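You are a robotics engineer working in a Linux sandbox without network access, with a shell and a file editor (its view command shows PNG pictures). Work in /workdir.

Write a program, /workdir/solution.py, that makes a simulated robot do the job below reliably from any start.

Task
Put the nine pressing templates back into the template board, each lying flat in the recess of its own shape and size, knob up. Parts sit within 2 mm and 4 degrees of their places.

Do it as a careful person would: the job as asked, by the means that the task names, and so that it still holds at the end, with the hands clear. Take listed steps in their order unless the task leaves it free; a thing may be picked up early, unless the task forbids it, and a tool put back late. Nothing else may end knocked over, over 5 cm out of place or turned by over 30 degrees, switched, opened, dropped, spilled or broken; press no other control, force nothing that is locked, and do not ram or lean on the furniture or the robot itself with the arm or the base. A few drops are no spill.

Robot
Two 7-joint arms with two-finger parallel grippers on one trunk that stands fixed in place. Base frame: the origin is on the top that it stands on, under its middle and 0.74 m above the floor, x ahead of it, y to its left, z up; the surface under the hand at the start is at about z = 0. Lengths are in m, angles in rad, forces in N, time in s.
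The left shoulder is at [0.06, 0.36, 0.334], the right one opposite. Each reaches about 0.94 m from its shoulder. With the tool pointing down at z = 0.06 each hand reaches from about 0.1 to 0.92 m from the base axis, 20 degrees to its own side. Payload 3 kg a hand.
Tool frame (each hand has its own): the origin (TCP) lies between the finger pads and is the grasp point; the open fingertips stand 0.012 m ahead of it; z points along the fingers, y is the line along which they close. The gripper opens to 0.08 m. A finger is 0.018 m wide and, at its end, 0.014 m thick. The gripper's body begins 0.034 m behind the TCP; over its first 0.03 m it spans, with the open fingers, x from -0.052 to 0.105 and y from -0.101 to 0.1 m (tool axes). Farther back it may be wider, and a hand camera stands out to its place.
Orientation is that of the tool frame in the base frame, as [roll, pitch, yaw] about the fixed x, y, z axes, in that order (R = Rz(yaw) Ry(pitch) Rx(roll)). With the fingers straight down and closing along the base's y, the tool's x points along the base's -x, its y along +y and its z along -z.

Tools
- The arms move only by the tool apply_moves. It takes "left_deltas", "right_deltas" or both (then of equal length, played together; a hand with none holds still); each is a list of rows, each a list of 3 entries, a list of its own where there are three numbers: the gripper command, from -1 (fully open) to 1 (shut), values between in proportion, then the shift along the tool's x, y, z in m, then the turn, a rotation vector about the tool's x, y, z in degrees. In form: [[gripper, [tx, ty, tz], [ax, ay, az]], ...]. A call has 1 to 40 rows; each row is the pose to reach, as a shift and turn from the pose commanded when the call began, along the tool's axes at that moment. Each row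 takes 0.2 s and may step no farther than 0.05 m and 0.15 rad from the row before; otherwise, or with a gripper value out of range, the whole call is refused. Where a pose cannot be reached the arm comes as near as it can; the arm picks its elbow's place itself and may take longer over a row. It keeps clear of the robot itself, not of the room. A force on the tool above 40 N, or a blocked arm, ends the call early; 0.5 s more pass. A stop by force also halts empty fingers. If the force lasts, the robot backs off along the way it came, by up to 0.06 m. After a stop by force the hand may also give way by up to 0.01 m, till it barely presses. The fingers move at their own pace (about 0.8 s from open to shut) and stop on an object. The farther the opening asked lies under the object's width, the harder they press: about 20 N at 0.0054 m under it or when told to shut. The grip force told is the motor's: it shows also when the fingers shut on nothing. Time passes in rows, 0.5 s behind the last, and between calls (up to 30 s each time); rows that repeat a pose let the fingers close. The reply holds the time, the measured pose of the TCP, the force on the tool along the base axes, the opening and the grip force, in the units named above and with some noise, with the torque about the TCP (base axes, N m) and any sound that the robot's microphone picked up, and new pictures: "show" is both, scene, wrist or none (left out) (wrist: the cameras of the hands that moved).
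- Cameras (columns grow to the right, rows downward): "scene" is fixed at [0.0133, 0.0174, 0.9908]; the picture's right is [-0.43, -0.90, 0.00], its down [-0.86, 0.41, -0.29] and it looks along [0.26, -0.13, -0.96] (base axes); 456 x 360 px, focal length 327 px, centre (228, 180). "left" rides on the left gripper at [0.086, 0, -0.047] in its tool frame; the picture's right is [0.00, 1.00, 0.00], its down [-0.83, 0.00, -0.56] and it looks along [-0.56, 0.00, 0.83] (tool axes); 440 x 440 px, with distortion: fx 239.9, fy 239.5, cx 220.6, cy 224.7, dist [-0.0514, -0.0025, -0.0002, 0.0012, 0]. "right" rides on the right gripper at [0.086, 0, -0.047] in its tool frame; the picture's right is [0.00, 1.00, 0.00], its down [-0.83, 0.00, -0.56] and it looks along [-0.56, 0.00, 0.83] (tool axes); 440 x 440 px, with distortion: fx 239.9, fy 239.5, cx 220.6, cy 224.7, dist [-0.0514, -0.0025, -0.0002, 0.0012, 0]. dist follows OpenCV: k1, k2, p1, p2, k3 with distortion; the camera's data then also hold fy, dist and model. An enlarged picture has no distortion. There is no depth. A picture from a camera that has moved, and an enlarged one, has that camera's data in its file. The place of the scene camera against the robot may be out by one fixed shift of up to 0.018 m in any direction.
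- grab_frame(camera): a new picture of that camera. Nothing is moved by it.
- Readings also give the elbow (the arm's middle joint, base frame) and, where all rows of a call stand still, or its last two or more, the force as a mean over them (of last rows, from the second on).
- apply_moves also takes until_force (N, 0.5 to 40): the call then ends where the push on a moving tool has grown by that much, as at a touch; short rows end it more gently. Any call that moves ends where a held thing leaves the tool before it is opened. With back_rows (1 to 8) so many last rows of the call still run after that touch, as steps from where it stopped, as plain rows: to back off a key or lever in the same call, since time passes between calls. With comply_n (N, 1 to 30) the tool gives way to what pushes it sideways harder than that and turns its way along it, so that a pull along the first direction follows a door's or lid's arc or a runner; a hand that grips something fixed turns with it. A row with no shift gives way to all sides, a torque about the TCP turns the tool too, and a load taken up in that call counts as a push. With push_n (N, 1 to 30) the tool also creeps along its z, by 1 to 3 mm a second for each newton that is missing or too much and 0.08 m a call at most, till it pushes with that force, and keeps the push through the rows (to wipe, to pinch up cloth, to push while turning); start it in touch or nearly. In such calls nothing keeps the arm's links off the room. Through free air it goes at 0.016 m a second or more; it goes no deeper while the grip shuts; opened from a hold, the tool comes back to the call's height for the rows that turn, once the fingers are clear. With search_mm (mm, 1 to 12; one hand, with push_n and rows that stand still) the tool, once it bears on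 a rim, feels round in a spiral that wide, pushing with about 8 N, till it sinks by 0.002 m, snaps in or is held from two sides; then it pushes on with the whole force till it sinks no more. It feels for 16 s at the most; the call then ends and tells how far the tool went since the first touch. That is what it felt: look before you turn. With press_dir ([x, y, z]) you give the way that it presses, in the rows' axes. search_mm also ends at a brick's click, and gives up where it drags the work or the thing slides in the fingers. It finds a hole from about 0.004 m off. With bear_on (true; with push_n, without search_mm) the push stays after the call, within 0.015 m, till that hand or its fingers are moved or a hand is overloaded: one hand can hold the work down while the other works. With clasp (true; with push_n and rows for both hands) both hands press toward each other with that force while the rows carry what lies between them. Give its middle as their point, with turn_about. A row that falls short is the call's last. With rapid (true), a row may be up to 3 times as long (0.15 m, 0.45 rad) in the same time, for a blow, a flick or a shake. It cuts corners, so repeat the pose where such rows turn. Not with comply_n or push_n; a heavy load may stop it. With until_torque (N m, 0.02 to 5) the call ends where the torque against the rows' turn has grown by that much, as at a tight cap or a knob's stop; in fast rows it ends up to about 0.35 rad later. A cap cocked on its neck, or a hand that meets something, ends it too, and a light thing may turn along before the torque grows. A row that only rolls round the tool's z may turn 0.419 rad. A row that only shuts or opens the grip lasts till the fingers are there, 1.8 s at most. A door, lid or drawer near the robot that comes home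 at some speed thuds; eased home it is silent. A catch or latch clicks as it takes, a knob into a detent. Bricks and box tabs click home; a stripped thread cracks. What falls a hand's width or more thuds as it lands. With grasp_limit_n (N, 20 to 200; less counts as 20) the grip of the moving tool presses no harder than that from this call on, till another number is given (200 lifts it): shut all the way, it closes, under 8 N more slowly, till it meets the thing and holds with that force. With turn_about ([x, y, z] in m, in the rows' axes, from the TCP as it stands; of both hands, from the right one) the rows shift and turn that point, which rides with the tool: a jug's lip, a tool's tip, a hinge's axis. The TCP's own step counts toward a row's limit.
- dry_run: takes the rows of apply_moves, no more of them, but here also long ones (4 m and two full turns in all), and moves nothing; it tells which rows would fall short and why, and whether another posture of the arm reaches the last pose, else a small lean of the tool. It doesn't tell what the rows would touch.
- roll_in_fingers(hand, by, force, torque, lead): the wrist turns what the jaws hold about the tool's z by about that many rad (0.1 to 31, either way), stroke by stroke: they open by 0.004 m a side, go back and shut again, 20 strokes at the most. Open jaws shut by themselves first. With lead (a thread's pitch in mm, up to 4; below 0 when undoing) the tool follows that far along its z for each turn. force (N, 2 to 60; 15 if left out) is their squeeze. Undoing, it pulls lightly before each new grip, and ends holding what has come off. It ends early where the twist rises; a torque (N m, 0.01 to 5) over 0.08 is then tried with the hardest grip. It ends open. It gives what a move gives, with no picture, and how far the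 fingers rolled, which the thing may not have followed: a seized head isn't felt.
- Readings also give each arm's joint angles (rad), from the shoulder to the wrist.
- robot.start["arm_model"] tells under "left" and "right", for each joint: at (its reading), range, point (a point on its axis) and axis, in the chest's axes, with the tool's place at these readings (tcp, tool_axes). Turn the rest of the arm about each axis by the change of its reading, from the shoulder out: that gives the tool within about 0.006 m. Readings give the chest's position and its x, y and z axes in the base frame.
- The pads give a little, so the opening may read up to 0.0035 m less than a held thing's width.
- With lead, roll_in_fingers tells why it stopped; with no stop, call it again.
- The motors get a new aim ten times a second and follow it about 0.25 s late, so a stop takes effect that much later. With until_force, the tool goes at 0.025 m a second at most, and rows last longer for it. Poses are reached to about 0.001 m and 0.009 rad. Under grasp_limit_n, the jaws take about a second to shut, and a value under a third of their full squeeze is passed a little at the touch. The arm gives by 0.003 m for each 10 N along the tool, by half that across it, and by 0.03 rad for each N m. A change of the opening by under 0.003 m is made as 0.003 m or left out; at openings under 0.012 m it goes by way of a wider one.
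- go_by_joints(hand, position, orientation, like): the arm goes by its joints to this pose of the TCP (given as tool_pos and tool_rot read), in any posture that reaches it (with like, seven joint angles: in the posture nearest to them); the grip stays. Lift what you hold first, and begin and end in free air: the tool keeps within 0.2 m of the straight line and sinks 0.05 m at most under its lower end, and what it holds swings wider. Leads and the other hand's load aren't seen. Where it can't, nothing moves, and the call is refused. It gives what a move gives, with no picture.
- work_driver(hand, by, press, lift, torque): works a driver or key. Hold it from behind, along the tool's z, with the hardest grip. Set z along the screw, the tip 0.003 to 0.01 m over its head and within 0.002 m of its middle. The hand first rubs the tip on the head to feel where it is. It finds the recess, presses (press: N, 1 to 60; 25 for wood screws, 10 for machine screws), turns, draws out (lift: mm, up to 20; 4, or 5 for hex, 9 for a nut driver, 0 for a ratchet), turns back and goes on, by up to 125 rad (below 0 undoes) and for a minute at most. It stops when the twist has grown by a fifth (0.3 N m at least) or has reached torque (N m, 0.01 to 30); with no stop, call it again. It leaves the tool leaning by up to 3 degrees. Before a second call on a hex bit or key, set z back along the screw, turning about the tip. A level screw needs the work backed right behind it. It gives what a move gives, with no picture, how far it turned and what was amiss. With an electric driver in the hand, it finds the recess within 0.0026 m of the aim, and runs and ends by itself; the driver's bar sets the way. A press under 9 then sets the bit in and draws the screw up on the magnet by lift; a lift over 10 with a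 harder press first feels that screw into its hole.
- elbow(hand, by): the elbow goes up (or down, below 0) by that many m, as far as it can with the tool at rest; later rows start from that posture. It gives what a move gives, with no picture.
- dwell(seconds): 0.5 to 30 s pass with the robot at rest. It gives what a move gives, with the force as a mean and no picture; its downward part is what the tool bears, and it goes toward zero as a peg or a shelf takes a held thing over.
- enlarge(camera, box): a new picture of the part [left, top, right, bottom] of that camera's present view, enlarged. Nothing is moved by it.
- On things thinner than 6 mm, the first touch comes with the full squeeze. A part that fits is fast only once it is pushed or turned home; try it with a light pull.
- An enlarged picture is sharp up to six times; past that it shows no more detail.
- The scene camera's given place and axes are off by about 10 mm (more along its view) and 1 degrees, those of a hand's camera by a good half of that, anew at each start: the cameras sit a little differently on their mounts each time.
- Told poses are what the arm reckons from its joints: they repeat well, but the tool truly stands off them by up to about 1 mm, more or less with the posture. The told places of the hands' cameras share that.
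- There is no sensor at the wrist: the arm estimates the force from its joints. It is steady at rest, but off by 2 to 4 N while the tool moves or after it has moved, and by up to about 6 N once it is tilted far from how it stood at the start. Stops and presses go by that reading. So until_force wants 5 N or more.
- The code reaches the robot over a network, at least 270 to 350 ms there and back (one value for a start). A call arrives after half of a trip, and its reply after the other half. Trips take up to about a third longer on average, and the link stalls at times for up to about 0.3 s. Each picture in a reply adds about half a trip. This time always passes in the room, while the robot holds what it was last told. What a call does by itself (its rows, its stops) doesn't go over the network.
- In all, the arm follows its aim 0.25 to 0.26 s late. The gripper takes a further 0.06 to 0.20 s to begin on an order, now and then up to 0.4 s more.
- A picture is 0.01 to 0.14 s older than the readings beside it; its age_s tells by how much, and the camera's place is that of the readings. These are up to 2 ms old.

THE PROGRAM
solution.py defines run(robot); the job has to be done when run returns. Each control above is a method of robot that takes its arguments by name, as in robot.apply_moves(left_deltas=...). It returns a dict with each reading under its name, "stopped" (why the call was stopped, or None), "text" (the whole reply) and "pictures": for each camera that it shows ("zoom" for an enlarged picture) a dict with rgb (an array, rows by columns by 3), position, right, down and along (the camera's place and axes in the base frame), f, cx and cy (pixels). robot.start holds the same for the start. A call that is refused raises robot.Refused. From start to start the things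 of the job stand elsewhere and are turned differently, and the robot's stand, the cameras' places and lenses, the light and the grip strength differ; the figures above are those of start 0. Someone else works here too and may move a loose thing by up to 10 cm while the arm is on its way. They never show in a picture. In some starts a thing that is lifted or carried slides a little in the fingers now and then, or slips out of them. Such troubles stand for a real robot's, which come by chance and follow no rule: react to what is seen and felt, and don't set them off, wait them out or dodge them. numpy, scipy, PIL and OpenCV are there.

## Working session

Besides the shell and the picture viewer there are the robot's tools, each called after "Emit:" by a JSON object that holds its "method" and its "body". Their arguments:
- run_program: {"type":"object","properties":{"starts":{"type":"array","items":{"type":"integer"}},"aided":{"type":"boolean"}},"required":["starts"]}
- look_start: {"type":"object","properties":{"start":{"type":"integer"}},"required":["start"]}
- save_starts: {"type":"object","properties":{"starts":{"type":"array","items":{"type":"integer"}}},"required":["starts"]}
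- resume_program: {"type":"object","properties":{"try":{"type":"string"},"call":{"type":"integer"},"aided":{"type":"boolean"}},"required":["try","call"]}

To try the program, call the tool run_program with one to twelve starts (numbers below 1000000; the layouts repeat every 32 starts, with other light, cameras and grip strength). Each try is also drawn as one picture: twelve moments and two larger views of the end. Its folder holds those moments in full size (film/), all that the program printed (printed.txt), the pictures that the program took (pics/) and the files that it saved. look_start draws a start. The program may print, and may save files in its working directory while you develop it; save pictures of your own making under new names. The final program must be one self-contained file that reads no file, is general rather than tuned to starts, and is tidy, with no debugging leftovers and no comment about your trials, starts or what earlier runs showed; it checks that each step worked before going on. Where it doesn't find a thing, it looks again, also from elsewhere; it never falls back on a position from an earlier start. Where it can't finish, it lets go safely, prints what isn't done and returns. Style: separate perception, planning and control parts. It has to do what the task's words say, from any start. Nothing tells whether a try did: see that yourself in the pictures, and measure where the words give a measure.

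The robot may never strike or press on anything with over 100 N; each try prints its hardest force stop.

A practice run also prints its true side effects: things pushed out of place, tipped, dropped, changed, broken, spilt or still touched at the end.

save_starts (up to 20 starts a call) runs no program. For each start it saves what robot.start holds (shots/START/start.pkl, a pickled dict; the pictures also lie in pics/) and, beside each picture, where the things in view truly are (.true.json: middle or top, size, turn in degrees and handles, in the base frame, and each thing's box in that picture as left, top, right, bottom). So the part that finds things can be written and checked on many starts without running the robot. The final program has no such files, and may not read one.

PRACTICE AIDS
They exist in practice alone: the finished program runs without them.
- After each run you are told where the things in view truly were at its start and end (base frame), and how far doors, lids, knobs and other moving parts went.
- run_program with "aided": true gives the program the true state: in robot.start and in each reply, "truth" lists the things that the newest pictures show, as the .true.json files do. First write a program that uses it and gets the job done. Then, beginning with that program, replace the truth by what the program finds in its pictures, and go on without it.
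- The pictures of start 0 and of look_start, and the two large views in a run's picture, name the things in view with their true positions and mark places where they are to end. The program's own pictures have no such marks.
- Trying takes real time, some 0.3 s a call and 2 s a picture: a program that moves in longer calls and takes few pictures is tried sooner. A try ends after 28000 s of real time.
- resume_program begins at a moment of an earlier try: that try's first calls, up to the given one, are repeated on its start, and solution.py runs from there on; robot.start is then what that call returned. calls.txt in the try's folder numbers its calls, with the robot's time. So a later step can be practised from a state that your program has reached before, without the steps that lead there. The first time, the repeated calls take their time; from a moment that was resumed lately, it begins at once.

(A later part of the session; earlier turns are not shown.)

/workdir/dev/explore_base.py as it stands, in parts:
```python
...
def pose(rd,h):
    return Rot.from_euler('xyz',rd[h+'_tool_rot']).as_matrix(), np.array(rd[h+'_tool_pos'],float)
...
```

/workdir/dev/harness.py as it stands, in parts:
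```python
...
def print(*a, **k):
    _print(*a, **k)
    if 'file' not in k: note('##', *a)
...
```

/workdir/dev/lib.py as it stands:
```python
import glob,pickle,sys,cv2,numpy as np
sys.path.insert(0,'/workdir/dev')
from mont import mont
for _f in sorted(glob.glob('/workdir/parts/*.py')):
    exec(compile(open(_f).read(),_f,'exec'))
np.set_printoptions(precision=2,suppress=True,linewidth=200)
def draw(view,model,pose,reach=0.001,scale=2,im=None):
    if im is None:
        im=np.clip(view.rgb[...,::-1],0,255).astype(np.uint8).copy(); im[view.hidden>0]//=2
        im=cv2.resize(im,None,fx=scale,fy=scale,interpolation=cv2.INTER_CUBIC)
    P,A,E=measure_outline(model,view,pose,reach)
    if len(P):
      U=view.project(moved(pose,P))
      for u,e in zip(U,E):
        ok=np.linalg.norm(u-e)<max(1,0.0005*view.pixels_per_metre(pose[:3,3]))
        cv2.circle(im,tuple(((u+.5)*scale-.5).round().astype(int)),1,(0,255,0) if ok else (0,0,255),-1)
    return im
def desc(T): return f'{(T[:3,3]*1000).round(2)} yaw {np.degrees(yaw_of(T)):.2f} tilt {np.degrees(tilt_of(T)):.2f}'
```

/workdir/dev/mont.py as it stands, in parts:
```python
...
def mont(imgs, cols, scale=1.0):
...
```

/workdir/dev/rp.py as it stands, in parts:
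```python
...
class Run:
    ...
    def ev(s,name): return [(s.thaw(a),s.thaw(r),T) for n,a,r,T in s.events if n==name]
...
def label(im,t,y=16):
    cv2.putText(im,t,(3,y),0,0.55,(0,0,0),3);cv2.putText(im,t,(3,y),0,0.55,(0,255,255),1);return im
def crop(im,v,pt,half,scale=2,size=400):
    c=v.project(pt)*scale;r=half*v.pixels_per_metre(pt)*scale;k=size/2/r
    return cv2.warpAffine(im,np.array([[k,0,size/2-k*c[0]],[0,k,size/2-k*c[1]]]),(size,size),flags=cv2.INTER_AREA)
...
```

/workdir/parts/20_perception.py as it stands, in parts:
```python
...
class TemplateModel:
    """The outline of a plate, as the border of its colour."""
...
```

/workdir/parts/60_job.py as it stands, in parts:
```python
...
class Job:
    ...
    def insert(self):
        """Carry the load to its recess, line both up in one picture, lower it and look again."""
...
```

View /workdir/view/a.png

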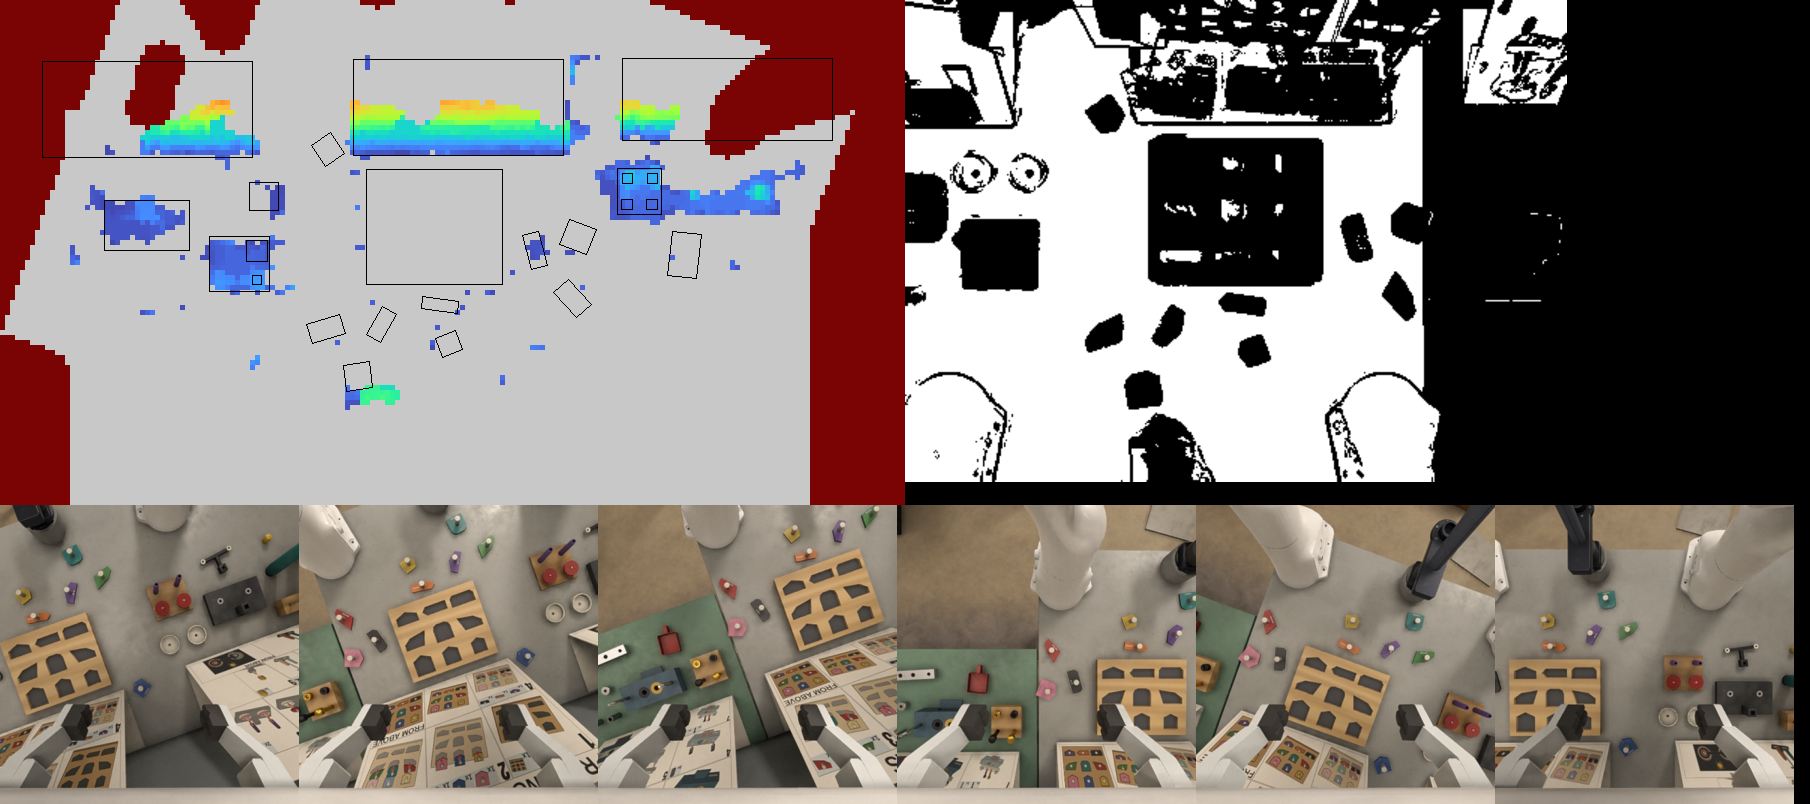

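```bash
cd /workdir; python3 - <<'E'
import sys;sys.path.insert(0,'dev')
from rp import *
r=Run(12);ims=[]
for (t,v,g),f,T in r.ev('fit_grip'):
    if v.id in (27,28,29,35,43,47,67,71): ims.append(label(crop(draw(v,TemplateModel(t),f.pose),v,f.pose[:3,3],0.048,size=460),f'{v.id} {f.support:.2f}'))
for (t,vs,b),res,T in r.ev('is_seated'):
    v=vs[0]
    if v.id in (22,37,44,68): ims.append(label(crop(draw(v,TemplateModel(t,True),b@t.seat),v,(b@t.seat)[:3,3],0.048,size=460),f'{v.id} seat'))
cv2.imwrite('view/a.png',mont(ims,4))
for k,(n,a,rep) in enumerate(r.log):
    if n=='go_by_joints' and isinstance(rep,str): 
        prev=[x for x in r.log[:k] if isinstance(x[2],dict) and 'right_joint angles' in x[2]][-1][2]
        print(k,a['hand'],np.array(prev[a['hand']+'_joint angles']),np.array(a['like']),np.array(a['position']))
E
```

```text
157 right [-1.3   0.78  1.73  2.86 -0.9   1.16  0.7 ] [-1.39  1.05  1.53  2.88 -1.46  1.06  1.1 ] [ 0.32 -0.2   0.1 ]
160 right [-0.62  0.17  1.17  2.6   1.35  0.23 -1.12] [-0.14  0.32  0.81  2.49  2.62 -0.48 -2.37] [ 0.32 -0.2   0.1 ]
163 right [ 0.92 -0.51 -0.63  2.79 -0.43  0.66  0.31] [ 1.75 -0.88 -1.59  2.88 -1.38  0.9   1.08] [ 0.32 -0.2   0.1 ]
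```

View /workdir/view/a.png

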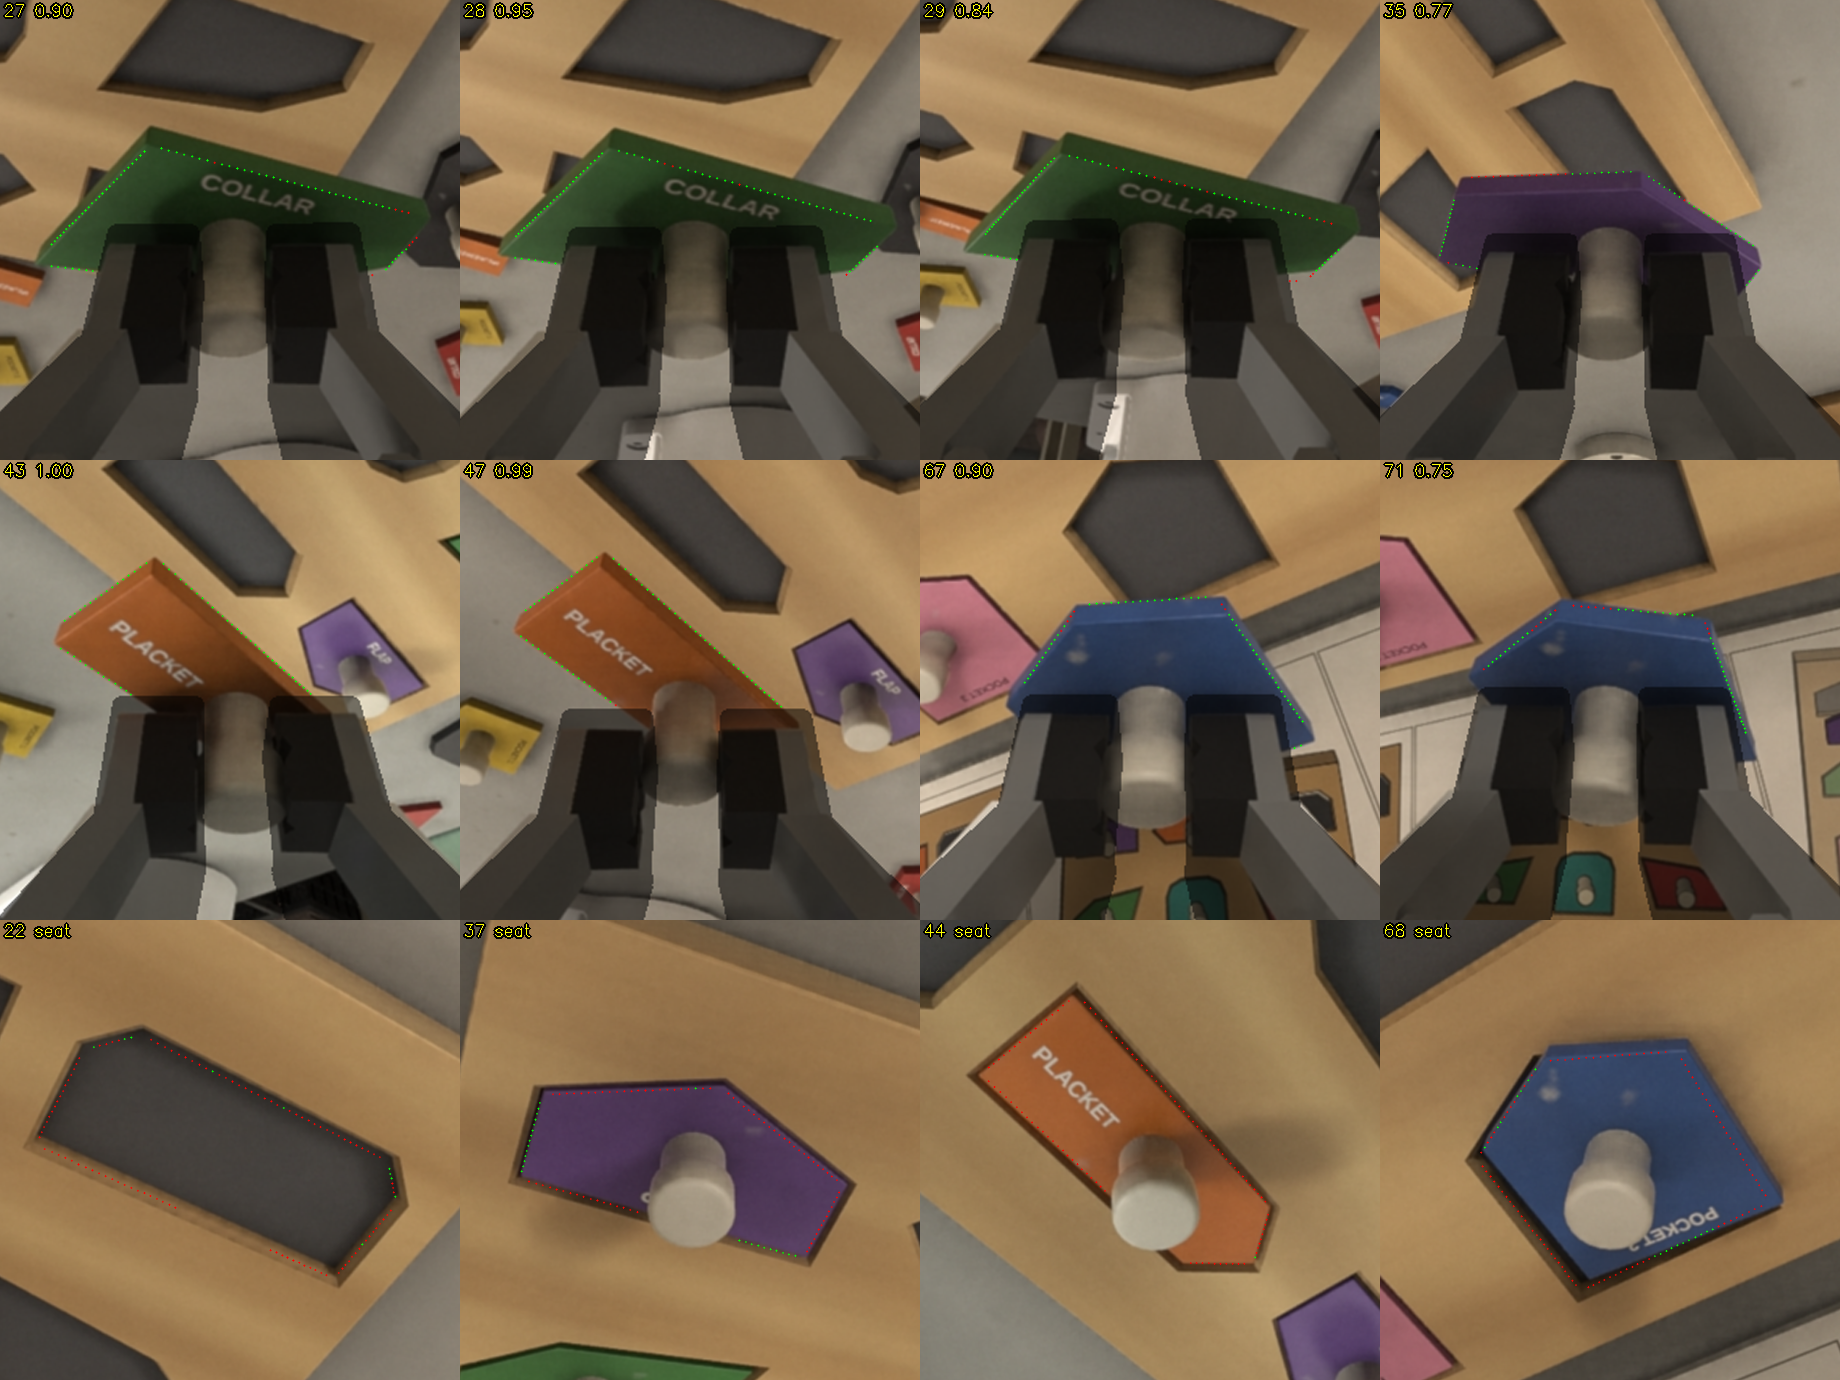

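```bash
cd /workdir && ls && wc -l parts/* dev/* && cat parts/10_head.py
```

```text
dev
parts
pics
runs
shots
solution.py
start0
view
   189 parts/10_head.py
   461 parts/20_perception.py
   139 parts/30_survey.py
   432 parts/40_planning.py
   149 parts/50_control.py
   489 parts/60_job.py
     4 dev/build.sh
    28 dev/col.py
    44 dev/e10.py
    35 dev/e11.py
    51 dev/explore_base.py
    87 dev/harness.py
    36 dev/kin.py
    13 dev/kin0.py
    26 dev/layouts.py
    18 dev/lib.py
    16 dev/m1.py
    65 dev/m2.py
    13 dev/mont.py
    31 dev/rp.py
     9 dev/show.py
    16 dev/t1.py
     7 dev/t2.py
    31 dev/t3.py
    25 dev/t4.py
    30 dev/t5.py
    19 dev/t6.py
    15 dev/t7.py
    31 dev/t8.py
    10 dev/t9.py
     3 dev/x.npy
  2522 total
"""Put the nine pressing templates into their recesses in the template board.

Parts of this file:
  shapes      what the templates, the board and the hand look like
  perception  pictures -> poses of board and templates, camera mounts, heights
  planning    kinematics, clearances, grasps and routes
  control     the robot's calls
  the job     survey, pick, insert, check

Poses are 4 x 4 matrices in the base frame; lengths are in metres.
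"""
import math
from dataclasses import dataclass

import cv2
import numpy as np
from scipy import ndimage
from scipy.optimize import least_squares
from scipy.sparse.csgraph import dijkstra
from scipy.spatial.distance import cdist
from scipy.spatial.transform import Rotation

HANDS = ("right", "left")


# ---------------------------------------------------------------------------
# Shapes
# ---------------------------------------------------------------------------

def make_pose(rotation=None, position=(0.0, 0.0, 0.0)):
    pose = np.eye(4)
    if rotation is not None:
        pose[:3, :3] = rotation
    pose[:3, 3] = position
    return pose


def rot_z(angle):
    angle = np.asarray(angle, float)
    c, s, o = np.cos(angle), np.sin(angle), np.zeros_like(angle)
    return np.stack([c, -s, o, s, c, o, o, o, o + 1], -1).reshape(angle.shape + (3, 3))


def rot_y(angle):
    angle = np.asarray(angle, float)
    c, s, o = np.cos(angle), np.sin(angle), np.zeros_like(angle)
    return np.stack([c, o, s, o, o + 1, o, -s, o, c], -1).reshape(angle.shape + (3, 3))


def flat_pose(x, y, z, yaw):
    return make_pose(rot_z(yaw), (x, y, z))


def from_step(step):
    """Pose of a six-vector: shift, then rotation vector."""
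    return make_pose(Rotation.from_rotvec(step[3:]).as_matrix(), step[:3])


def to_step(pose):
    return np.r_[pose[:3, 3], Rotation.from_matrix(pose[:3, :3]).as_rotvec()]


def inverse(pose):
    return make_pose(pose[:3, :3].T, -pose[:3, :3].T @ pose[:3, 3])


def moved(pose, points):
    return np.asarray(points, float) @ pose[:3, :3].T + pose[:3, 3]


def raised(pose, height):
    return make_pose(None, (0.0, 0.0, height)) @ pose


def yaw_of(pose):
    return math.atan2(pose[1, 0], pose[0, 0])


def tilt_of(pose):
    return math.acos(np.clip(pose[2, 2], -1.0, 1.0))


def is_near(pose, other, distance, angle):
    step = to_step(inverse(pose) @ other)
    return np.linalg.norm(step[:3]) < distance and np.linalg.norm(step[3:]) < angle


def wrapped(angle):
    return (angle + np.pi) % (2 * np.pi) - np.pi


def at_height(points, z):
    points = np.asarray(points, float)
    return np.c_[points, np.broadcast_to(z, len(points))]


def circle(radius, count=16):
    angles = np.arange(count) * 2 * np.pi / count
    return radius * np.c_[np.cos(angles), np.sin(angles)]


def box_corners(xs, ys, zs):
    return np.array([(x, y, z) for x in xs for y in ys for z in zs], float)


def border_samples(polygon, spacing):
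    """Points along an anticlockwise polygon, clear of its corners, and their outward normals."""
    points, normals = [], []
    for start, end in zip(polygon, np.roll(polygon, -1, 0)):
        length = np.linalg.norm(end - start)
        along = (end - start) / length
        steps = np.linspace(0.002, length - 0.002, max(2, int(length / spacing)))
        points.append(start + steps[:, None] * along)
        normals.append(np.tile((along[1], -along[0]), (len(steps), 1)))
    return np.concatenate(points), np.concatenate(normals)


PLATE_THICKNESS = 0.004
KNOB_TOP = 0.024
KNOB_RADIUS = 0.008
BOARD_HEIGHT = 0.019
BOARD_OUTLINE = np.array([(-0.136, -0.115), (0.136, -0.115), (0.136, 0.115), (-0.136, 0.115)])
RECESS_DEPTH = 0.0045
# A recess wall from rim to felt: (distance outside the plate's outline, depth).
RECESS_WALL = np.array([(0.0015, 0.0), (0.00062, 0.0009), (0.00062, 0.0045)])
WOOD_TINT = np.array([0.115, 0.30])


@dataclass(eq=False)
class Template:
    """A plate with a knob. Its frame lies under the knob, on the plate's underside."""
    name: str
    outline: np.ndarray   # anticlockwise, seen from above
    seat: np.ndarray      # its pose in the board's frame, whose origin is the middle of the top
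    tint: np.ndarray      # colour against a grey ground; zero for the black one

    @property
    def is_black(self):
        return not self.tint.any()

    def plate_corners(self):
        return np.r_[at_height(self.outline, 0.0), at_height(self.outline, PLATE_THICKNESS)]


def define_template(name, column, row, tint, outline_mm):
    seat = flat_pose(0.088 * column, 0.074 * row, -RECESS_DEPTH, 0.0)
    return Template(name, np.array(outline_mm) / 1000, seat, np.array(tint, float))


TEMPLATES = [
    define_template("small pocket", -1, 1, (0.10, 0.70),
                    [(-20, 22), (-20, -12.2), (0, -22), (20, -12.2), (20, 22)]),
    define_template("medium pocket", 0, 1, (-0.17, -0.45),
                    [(-23.5, 25.5), (-23.5, -14.1), (0, -25.5), (23.5, -14.1), (23.5, 25.5)]),
    define_template("large pocket", 1, 1, (0.27, 0.02),
                    [(-27, 29), (-27, -16), (0, -29), (27, -16), (27, 29)]),
    define_template("red collar", -1, 0, (0.52, 0.32),
                    [(-33, 19), (-33, 3), (-12, -13), (35, -21), (22, 19)]),
    define_template("round pocket", 0, 0, (-0.42, -0.27),
                    [(-26, 26), (-26, -11), (-22, -21), (-12, -26), (12, -26), (22, -21),
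                     (26, -11), (26, 26)]),
    define_template("green collar", 1, 0, (-0.29, 0.18),
                    [(-22, 19), (-35, -21), (12, -13), (33, 3), (33, 19)]),
    define_template("cuff", -1, -1, (0.0, 0.0),
                    [(-36, 16), (-36, -8), (-28, -16), (28, -16), (36, -8), (36, 16)]),
    define_template("placket", 0, -1, (0.33, 0.50),
                    [(-36, 12), (-36, -12), (26, -12), (37, 0), (26, 12)]),
    define_template("flap", 1, -1, (0.15, -0.29),
                    [(-32, 16), (-32, -5), (0, -18), (32, -5), (32, 16)]),
]
KNOB_POINTS = np.r_[at_height(circle(KNOB_RADIUS), PLATE_THICKNESS),
                    at_height(circle(KNOB_RADIUS), KNOB_TOP)]

FINGERTIP = 0.012
# The hand camera in the tool frame; its axes are the picture's right, its down and its view.
HAND_CAMERA = make_pose(np.array([[0, 1, 0], [-0.828, 0, -0.5607], [-0.5607, 0, 0.828]]).T,
                        (0.0858, 0.0, -0.0476))


def gripper_solids(opening):
    """Convex point sets in the tool frame that hold what the hand camera sees of the hand."""
    solids = [box_corners((-0.03, 0.021), (-0.1, 0.1), (-0.038, -0.036))]
    for side in (-1, 1):
        inner = opening / 2
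        pad = box_corners((-0.009, 0.009), side * (inner + np.array([0.0, 0.014])),
                          (-0.009, FINGERTIP - 0.001))
        root = box_corners((-0.011, 0.011), side * (inner + np.array([0.006, 0.034])), (-0.036,))
        solids += [pad, np.r_[pad[pad[:, 2] < 0], root]]
    return solids
```

```bash
cd /workdir && cat parts/20_perception.py
```

```text
# ---------------------------------------------------------------------------
# Perception: pictures and colours
# ---------------------------------------------------------------------------

TINT_AXES = np.array([[1, -1, 0], [1, 1, -2], [1, 1, 1]]).T / np.array([2 ** 0.5, 6 ** 0.5, 3])


def tints(rgb):
    """Two log-colour components, which shade leaves alone, and the log-lightness."""
    return np.log(rgb + 8.0) @ TINT_AXES


def find_grey(rgb_pictures):
    """The tint that grey things have in a camera."""
    colours = np.concatenate([tints(rgb[::3, ::3].reshape(-1, 3)) for rgb in rgb_pictures])
    colours = colours[(colours[:, 2] > 4.2) & (colours[:, 2] < 5.4), :2]
    grey = np.array([0.015, 0.045])
    for radius in (0.15, 0.10, 0.06, 0.04):
        near = colours[np.linalg.norm(colours - grey, axis=1) < radius]
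        if len(near) > 20:
            grey = np.median(near, 0)
    return np.r_[grey, 0.0]


def ramp(values, low, high):
    return np.clip((values - low) / (high - low), 0.0, 1.0)


def hue_likeness(colours, tint, spread):
    """How far colours share a tint's hue and have at least a good part of its strength."""
    strength = np.linalg.norm(tint)
    along = colours[..., :2] @ tint / strength
    across = colours[..., :2] @ np.array([-tint[1], tint[0]]) / strength
    width = spread * (0.3 + np.abs(along))
    return np.exp(-0.5 * (across / width) ** 2) * ramp(along / strength, 0.35, 0.7)


def black_likeness(colours, lightness):
    """How far colours are neutral and no lighter than the given log-lightness."""
    neutral = 1 - ramp(np.linalg.norm(colours[..., :2], axis=-1), 0.10, 0.22)
    return neutral * (1 - ramp(colours[..., 2] - lightness, 0.12, 0.40))


@dataclass
class Grid:
    """A patch of the table as an array: rows run along x, columns along y."""
    corner: np.ndarray
    cell: float
    shape: tuple

    @classmethod
    def around(cls, centre, reach, cell):
        reach = np.broadcast_to(reach, 2)
        return cls(np.asarray(centre[:2]) - reach, cell, tuple(int(2 * r / cell) + 1 for r in reach))

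    def points(self):
        return np.moveaxis(np.indices(self.shape), 0, -1) * self.cell + self.corner

    def place(self, index):
        return self.corner + np.asarray(index) * self.cell

    def index(self, points):
        return (np.asarray(points)[..., :2] - self.corner) / self.cell


class View:
    """A picture without distortion, its camera's pose, and what the hand hides in it."""

    def __init__(self, picture, tool=None, opening=None):
        self.rgb = cv2.GaussianBlur(np.asarray(picture["rgb"], np.float32), (0, 0), 0.6)
        axes = np.c_[picture["right"], picture["down"], picture["along"]]
        self.told_pose = make_pose(Rotation.from_matrix(axes).as_matrix(), picture["position"])
        self.pose = self.told_pose
        self.focal = float(picture["f"])
        self.centre = np.array([picture["cx"], picture["cy"]]) - 0.5
        self.size = np.array(self.rgb.shape[1::-1])
        self.grey = np.zeros(3)
        self.hidden = np.zeros(self.rgb.shape[:2], np.uint8)
        self.tool, self.opening = tool, opening

    @property
    def position(self):
        return self.pose[:3, 3]

    def local(self, points):
        return (np.asarray(points, float) - self.position) @ self.pose[:3, :3]

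    def project(self, points):
        local = self.local(points)
        return local[..., :2] / np.maximum(local[..., 2:], 1e-3) * self.focal + self.centre

    def rays(self, pixels):
        flat = (pixels - self.centre) / self.focal
        return np.concatenate([flat, np.ones_like(flat[..., :1])], -1) @ self.pose[:3, :3].T

    def pixels_per_metre(self, point):
        return self.focal / max(self.local(point)[2], 0.02)

    def silhouette(self, solids, margin):
        """Mask of convex solids, grown by a margin in metres."""
        mask = np.zeros_like(self.hidden)
        for points in solids:
            if self.local(points)[:, 2].min() < 0.003:
                continue
            hull = cv2.convexHull(np.round(self.project(points)).astype(np.int32))
            cv2.fillConvexPoly(mask, hull, 1)
            width = 2 * margin * self.pixels_per_metre(points.mean(0))
            cv2.polylines(mask, [hull], True, 1, int(np.clip(width, 1, 200)))
        return mask

    def shows(self, pixels, covered=None):
        """Which pixels lie in the picture and are not hidden."""
        hidden = self.hidden if covered is None else self.hidden | covered
        inside = ((pixels >= 3) & (pixels < self.size - 4)).all(-1)
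        index = np.where(inside[..., None], pixels + 0.5, 0).astype(int)
        return inside & (hidden[index[..., 1], index[..., 0]] == 0)

    def sample(self, pixels):
        """Colours at a two-dimensional array of pixels."""
        return cv2.remap(self.rgb, np.clip(pixels, -9, 9999).astype(np.float32), None,
                         cv2.INTER_LINEAR, borderMode=cv2.BORDER_REPLICATE)

    def colours(self, rgb):
        return tints(rgb) - self.grey

    def median_colour(self, points, covered=None):
        pixels = self.project(points)
        pixels = pixels[self.shows(pixels, covered)]
        if len(pixels) < 4:
            return None
        return np.median(self.colours(self.sample(pixels[None])[0]), 0)

    def from_above(self, grid, z):
        """The colours of a level plane on a grid, and where the picture shows it."""
        points = np.dstack([grid.points(), np.full(grid.shape, z)])
        pixels = self.project(points)
        return self.colours(self.sample(pixels)), self.shows(pixels)


# ---------------------------------------------------------------------------
# Perception: fitting a shape to its edges
# ---------------------------------------------------------------------------

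@dataclass
class Fit:
    pose: np.ndarray
    support: float            # share of the visible outline that has an edge where it should
    count: int                # number of such edge points
    information: np.ndarray   # inverse covariance of a step from the pose

    def spread(self):
        """Standard deviations of the pose's shift and turn along its own axes."""
        return np.sqrt(np.diag(np.linalg.inv(self.information)))


class TemplateModel:
    """The outline of a plate, as the border of its colour."""

    def __init__(self, template, sunk=False):
        self.template, self.sunk = template, sunk
        self.points, self.normals = border_samples(template.outline, 0.0015)
        self.inner = at_height(np.r_[self.points - 0.002 * self.normals,
                                     self.points - 0.004 * self.normals], PLATE_THICKNESS)

    def outline(self, view, pose):
        eye = moved(inverse(pose), view.position)
        side_seen = ((eye[:2] - self.points) * self.normals).sum(1) > 0
        on_top = self.sunk | (side_seen != (eye[2] > PLATE_THICKNESS / 2))
        return at_height(self.points, on_top * PLATE_THICKNESS), self.normals

    def covered(self, view, pose):
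        return view.silhouette([moved(pose, KNOB_POINTS)], 0.0015)

    def colour(self, view, pose):
        """The colour inside the outline, if it is this template's."""
        colour = view.median_colour(moved(pose, self.inner), self.covered(view, pose))
        if colour is None:
            return None
        if self.template.is_black:
            return colour if np.linalg.norm(colour[:2]) < 0.15 else None
        return colour if hue_likeness(colour, self.template.tint, 0.14) > 0.3 else None

    def likeness(self, view, pose):
        colour = self.colour(view, pose)
        if self.template.is_black:
            lightness = 4.2 if colour is None else colour[2]
            return lambda colours: black_likeness(colours, lightness)
        if colour is None:
            return lambda colours: hue_likeness(colours, self.template.tint, 0.12)
        return lambda colours: hue_likeness(colours, colour[:2], 0.06)


class BoardModel:
    """The board's outline and its empty recesses, as the border of the wood."""

    def __init__(self, filled=(), loose=()):
        """`loose` holds (template, pose) of those that may hide a part of the board."""
        self.loose = [moved(pose, points) for template, pose in loose
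                      for points in (template.plate_corners(), KNOB_POINTS)]
        self.rim, self.rim_normals = border_samples(BOARD_OUTLINE, 0.005)
        self.filled = list(filled)
        self.walls, self.wall_normals = np.zeros((0, 2)), np.zeros((0, 2))
        for template in TEMPLATES:
            if template not in self.filled:
                points, normals = border_samples(template.outline + template.seat[:2, 3], 0.0025)
                self.walls = np.r_[self.walls, points]
                self.wall_normals = np.r_[self.wall_normals, normals]

    def outline(self, view, pose):
        eye = moved(inverse(pose), view.position)
        side_seen = ((eye[:2] - self.rim) * self.rim_normals).sum(1) > 0
        slope = ((eye[:2] - self.walls) * self.wall_normals).sum(1) / eye[2]
        level = RECESS_WALL[np.argmin(RECESS_WALL[:, 0] + slope[:, None] * RECESS_WALL[:, 1], 1)]
        walls = at_height(self.walls + level[:, :1] * self.wall_normals, -level[:, 1])
        return (np.r_[at_height(self.rim, side_seen * -BOARD_HEIGHT), walls],
                np.r_[self.rim_normals, -self.wall_normals])

    def covered(self, view, pose):
        knobs = [moved(pose @ template.seat, KNOB_POINTS) for template in self.filled]
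        return view.silhouette(knobs + self.loose, 0.002)

    def likeness(self, view, pose):
        return lambda colours: hue_likeness(colours, WOOD_TINT, 0.13)


def find_edges(view, pixels, normals, reach, likeness):
    """Along each normal, the offset in pixels at which a colour ends (nan where it doesn't)."""
    offsets = np.arange(-reach - 3.0, reach + 3.01, 0.5)
    lines = pixels[:, None] + offsets[:, None] * normals[:, None]
    along = normals[:, None, ::-1] * (1, -1)
    rgb = sum(view.sample(lines + k * along) for k in (-1.2, 0.0, 1.2)) / 3
    inside = likeness(view.colours(rgb))
    change = np.linalg.norm(rgb[:, 7:-3] - rgb[:, 3:-7], axis=2)
    border = inside[:, :-10] - inside[:, 10:]
    peak = (change[:, 1:-1] >= change[:, :-2]) & (change[:, 1:-1] >= change[:, 2:])
    usable = peak & (border[:, 1:-1] > 0.3) & (change[:, 1:-1] > 5.0)
    nearness = 1 - 0.3 * (offsets[6:-6] / max(reach, 1.0)) ** 2
    score = usable * border[:, 1:-1] * np.sqrt(change[:, 1:-1]) * nearness
    best = score.argmax(1) + 1
    rows = np.arange(len(best))
    before, top, after = (change[rows, best + k] for k in (-1, 0, 1))
    fine = np.clip(0.5 * (after - before) / np.maximum(2 * top - before - after, 1e-6), -1, 1)
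    return np.where(score.max(1) > 0, offsets[best + 5] + 0.5 * fine, np.nan)


def measure_outline(model, view, pose, reach):
    """Visible outline points of a model, their picture normals and the edges found for them."""
    points, normals = model.outline(view, pose)
    pixels = view.project(moved(pose, points))
    shown = view.shows(pixels, model.covered(view, pose))
    if not shown.any():
        return np.zeros((0, 3)), np.zeros((0, 2)), np.zeros((0, 2))
    points, normals, pixels = points[shown], at_height(normals[shown], 0.0), pixels[shown]
    outward = view.project(moved(pose, points + 1e-4 * normals)) - pixels
    along = view.project(moved(pose, points + 1e-4 * np.cross(normals, (0, 0, 1)))) - pixels
    across = along[:, ::-1] * (1, -1) / np.linalg.norm(along, axis=1, keepdims=True)
    across *= np.sign((across * outward).sum(1, keepdims=True))
    scale = np.median([view.pixels_per_metre(p) for p in moved(pose, points[::8])])
    offsets = find_edges(view, pixels, across, round(np.clip(reach * scale, 2, 60)),
                         model.likeness(view, pose))
    return points, across, pixels + offsets[:, None] * across


def edge_errors(view, pose, points, across, edges):
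    """Distances in pixels from outline points to their edges, and their change with the pose."""
    local = view.local(moved(pose, points))
    errors = ((edges - view.project(moved(pose, points))) * across).sum(1)
    pull = np.c_[across, -(across * local[:, :2]).sum(1) / local[:, 2]] * view.focal / local[:, 2:]
    pull = pull @ view.pose[:3, :3].T @ pose[:3, :3]
    return errors, np.c_[pull, np.cross(points, pull)]


EDGE_NOISE = 1.5   # pixels; generous, since neighbouring edge points err together


def fit_pose(model, views, guess, leeway, reaches):
    """Fit a model to its edges. `leeway` is how far each part of the guess may be off (shift and
    turn in its own axes), `reaches` how far to search for the edges in successive rounds."""
    stiffness = np.diag(1 / np.square(leeway))
    pose, information, hits, total = guess, stiffness, 0, 0
    for reach in reaches:
        outlines = [measure_outline(model, view, pose, reach) for view in views]
        total = sum(len(points) for points, _, _ in outlines)
        for _ in range(5):
            information, hits = stiffness.copy(), 0
            pull = -stiffness @ to_step(inverse(guess) @ pose)
            for view, (points, across, edges) in zip(views, outlines):
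                found = ~np.isnan(edges[:, 0])
                errors, slopes = edge_errors(view, pose, points[found], across[found], edges[found])
                scale = view.pixels_per_metre(pose[:3, 3])
                weights = (1 + (errors / max(0.8, 0.3 * reach * scale)) ** 2) ** -2 / EDGE_NOISE ** 2
                information += slopes.T @ (slopes * weights[:, None])
                pull += slopes.T @ (errors * weights)
                hits += int((np.abs(errors) < max(1.0, 0.0005 * scale)).sum())
            pose = pose @ from_step(np.linalg.solve(information, pull))
    return Fit(pose, hits / max(total, 1), hits, information)


FLAT = np.array([0.03, 0.03, 0.001, 0.002, 0.002, 0.5])
LYING = np.array([0.03, 0.03, 0.003, 0.02, 0.02, 0.5])
FREE = np.array([0.03, 0.03, 0.03, 0.3, 0.3, 0.5])
WIDE_SEARCH = (0.008, 0.005, 0.003, 0.0015, 0.0008, 0.0008)
CLOSE_SEARCH = (0.003, 0.0015, 0.0008, 0.0008)


# ---------------------------------------------------------------------------
# Perception: finding the board and the templates
# ---------------------------------------------------------------------------

def turned_patterns(paint, radius, cell, count):
    """A pattern drawn at `count` yaws. `paint(canvas, to_pixels)` draws it."""
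    half = int(radius / cell) + 1
    for yaw in np.arange(count) * 2 * np.pi / count:
        def to_pixels(polygon, turn=rot_z(yaw)[:2, :2]):
            return np.round((polygon @ turn.T / cell + half)[:, ::-1] * 16).astype(np.int32)
        canvas = np.zeros((2 * half + 1, 2 * half + 1), np.float32)
        paint(canvas, to_pixels)
        yield yaw, canvas / np.abs(canvas).sum()


def best_matches(evidence, patterns):
    """For each cell the best score among the patterns centred there, and that pattern's yaw."""
    scores = np.full(evidence.shape, -1.0, np.float32)
    yaws = np.zeros(evidence.shape)
    for yaw, pattern in patterns:
        score = cv2.filter2D(evidence.astype(np.float32), -1, pattern,
                             borderType=cv2.BORDER_CONSTANT)
        yaws[score > scores] = yaw
        scores = np.maximum(scores, score)
    return scores, yaws


def paint_board(canvas, to_pixels):
    cv2.fillConvexPoly(canvas, to_pixels(BOARD_OUTLINE * 1.13), -1.0, shift=4)
    cv2.fillConvexPoly(canvas, to_pixels(BOARD_OUTLINE), 1.0, shift=4)
    for template in TEMPLATES:
        cv2.fillConvexPoly(canvas, to_pixels(template.outline + template.seat[:2, 3]), -2.0, shift=4)


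def search_board(model, view, grid):
    """Find the board anywhere on a grid; all six parts of its pose are fitted."""
    colours, shown = view.from_above(grid, BOARD_HEIGHT)
    evidence = (2 * hue_likeness(colours, WOOD_TINT, 0.15) - 1) * shown
    scores, yaws = best_matches(evidence, turned_patterns(paint_board, 0.205, grid.cell, 90))
    index = np.unravel_index(scores.argmax(), scores.shape)
    guess = flat_pose(*grid.place(index), BOARD_HEIGHT, yaws[index])
    fit = fit_pose(model, [view], guess, (0.03, 0.03, 0.02, 0.03, 0.03, 0.2),
                   (0.012,) + WIDE_SEARCH)
    return fit if scores[index] > 0.1 and fit.support > 0.45 and fit.count > 60 else None


def plate_evidence(template, colours, cell):
    """How much each cell of a view from above looks like this template's plate."""
    if not template.is_black:
        return hue_likeness(colours, template.tint, 0.12)
    size = int(0.05 / cell) | 1
    lightness = cv2.GaussianBlur(colours[..., 2].astype(np.float32), (0, 0), 1.0)
    ground = ndimage.grey_closing(ndimage.grey_opening(lightness, size // 2), size)
    return black_likeness(colours, ground - 0.65)


def has_knob(view, pose):
    """Whether a pale knob stands where the pose puts it; None if that place is hidden."""
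    knob = view.median_colour(moved(pose, at_height(circle(0.003), KNOB_TOP)))
    if knob is None:
        return None
    return bool(np.linalg.norm(knob[:2]) < 0.17 and knob[2] > 4.3)


def nearest_views(views, point, count):
    """The views that show a point and its surroundings largest."""
    around = point + at_height(circle(0.03, 6), 0.0)
    showing = [view for view in views if view.shows(view.project(around)).sum() >= 4]
    return sorted(showing, key=lambda view: np.linalg.norm(view.position - point) / view.focal)[:count]


def is_template(model, views, fit):
    """Whether a fit has the outline, the colour and the knob of its template."""
    return (fit.support > 0.55 and fit.count > 25
            and any(has_knob(view, fit.pose) and model.colour(view, fit.pose) is not None
                    for view in views))


def search_template(template, views, grid, z):
    """Fits of a template lying about flat at about height z anywhere on a grid."""
    likeness, shown = 0.0, 0
    for view in views:
        colours, in_view = view.from_above(grid, z + PLATE_THICKNESS)
        likeness, shown = likeness + plate_evidence(template, colours, grid.cell) * in_view, shown + in_view
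    likeness, shown = likeness / np.maximum(shown, 1), shown > 0
    size = int(0.04 / grid.cell)
    density = cv2.blur(likeness, (size, size))
    peaks = np.argwhere((density > 0.15) & (density == ndimage.maximum_filter(density, size)))

    def paint(canvas, to_pixels):
        outline = to_pixels(template.outline)
        cv2.polylines(canvas, [outline], True, -1.0, size // 2, shift=4)
        cv2.fillConvexPoly(canvas, outline, 1.5, shift=4)
        cv2.fillConvexPoly(canvas, to_pixels(circle(0.01)), 0.0, shift=4)

    patterns = list(turned_patterns(paint, 0.054, grid.cell, 60))
    evidence, half, guesses = (2 * likeness - 1) * shown, int(0.07 / grid.cell), []
    for peak in sorted(peaks, key=lambda peak: -density[tuple(peak)])[:30]:
        low = np.maximum(peak - half, 0)
        patch = evidence[low[0]:peak[0] + half + 1, low[1]:peak[1] + half + 1]
        for first in range(0, len(patterns), 10):
            scores, yaws = best_matches(patch, patterns[first:first + 10])
            index = np.unravel_index(scores.argmax(), scores.shape)
            guesses.append((scores[index], flat_pose(*grid.place(low + index), z, yaws[index])))

    model, fits, tried = TemplateModel(template), [], []
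    for score, guess in sorted(guesses, key=lambda option: -option[0]):
        near = nearest_views(views, guess[:3, 3], 2)
        if (score > 0.3 and len(tried) < 12 and any(has_knob(view, guess) for view in near)
                and not any(is_near(guess, other, 0.006, 0.25) for other in tried)):
            tried.append(guess)
            fit = fit_pose(model, near, guess, LYING, WIDE_SEARCH[1:])
            if is_template(model, near, fit):
                fits.append(fit)
    return fits


def refit_template(template, views, guess):
    """The pose of a loose template near a guess: level, unless it is seen not to be."""
    model = TemplateModel(template)
    fit = fit_pose(model, views, guess, FREE, WIDE_SEARCH)
    level = flat_pose(*fit.pose[:3, 3], yaw_of(fit.pose))
    flat = fit_pose(model, views, level, FLAT + (0, 0, 0.01, 0, 0, 0), CLOSE_SEARCH)
    if tilt_of(fit.pose) < 0.04 or flat.support > fit.support - 0.03:
        fit = flat
    return fit if is_template(model, views, fit) else None


STEADY_GRIP = np.array([0.0015, 0.0015, 0.0005, 0.008, 0.008, 0.1])
SLIPPED_GRIP = np.array([0.004, 0.004, 0.004, 0.12, 0.12, 0.4])


def fit_grip(template, view, grip):
    """The fit of a held template whose pose in the tool frame was last `grip`."""
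    model, guess = TemplateModel(template), view.tool @ grip
    steady = fit_pose(model, [view], guess, STEADY_GRIP, CLOSE_SEARCH)
    if steady.support > 0.92:
        return steady
    turns = [guess @ make_pose(rot_z(turn)) for turn in (0.0, -0.25, 0.25)]
    slipped = max((fit_pose(model, [view], turned, SLIPPED_GRIP, WIDE_SEARCH) for turned in turns),
                  key=lambda fit: fit.count)
    return slipped if slipped.support > steady.support + 0.12 else steady


SEAT_LEEWAY = np.array([0.003, 0.003, 0.003, 0.06, 0.06, 0.1])


def is_seated(template, views, board):
    """Whether a template is seen lying flat in its recess."""
    seat, model = board @ template.seat, TemplateModel(template, sunk=True)
    fit = fit_pose(model, views, seat, SEAT_LEEWAY, CLOSE_SEARCH)
    step = to_step(inverse(seat) @ fit.pose)
    return (is_template(model, views, fit) and np.linalg.norm(step[:2]) < 0.0017
            and abs(step[2]) < 0.0016 and np.linalg.norm(step[3:5]) < 0.05 and abs(step[5]) < 0.05)
```

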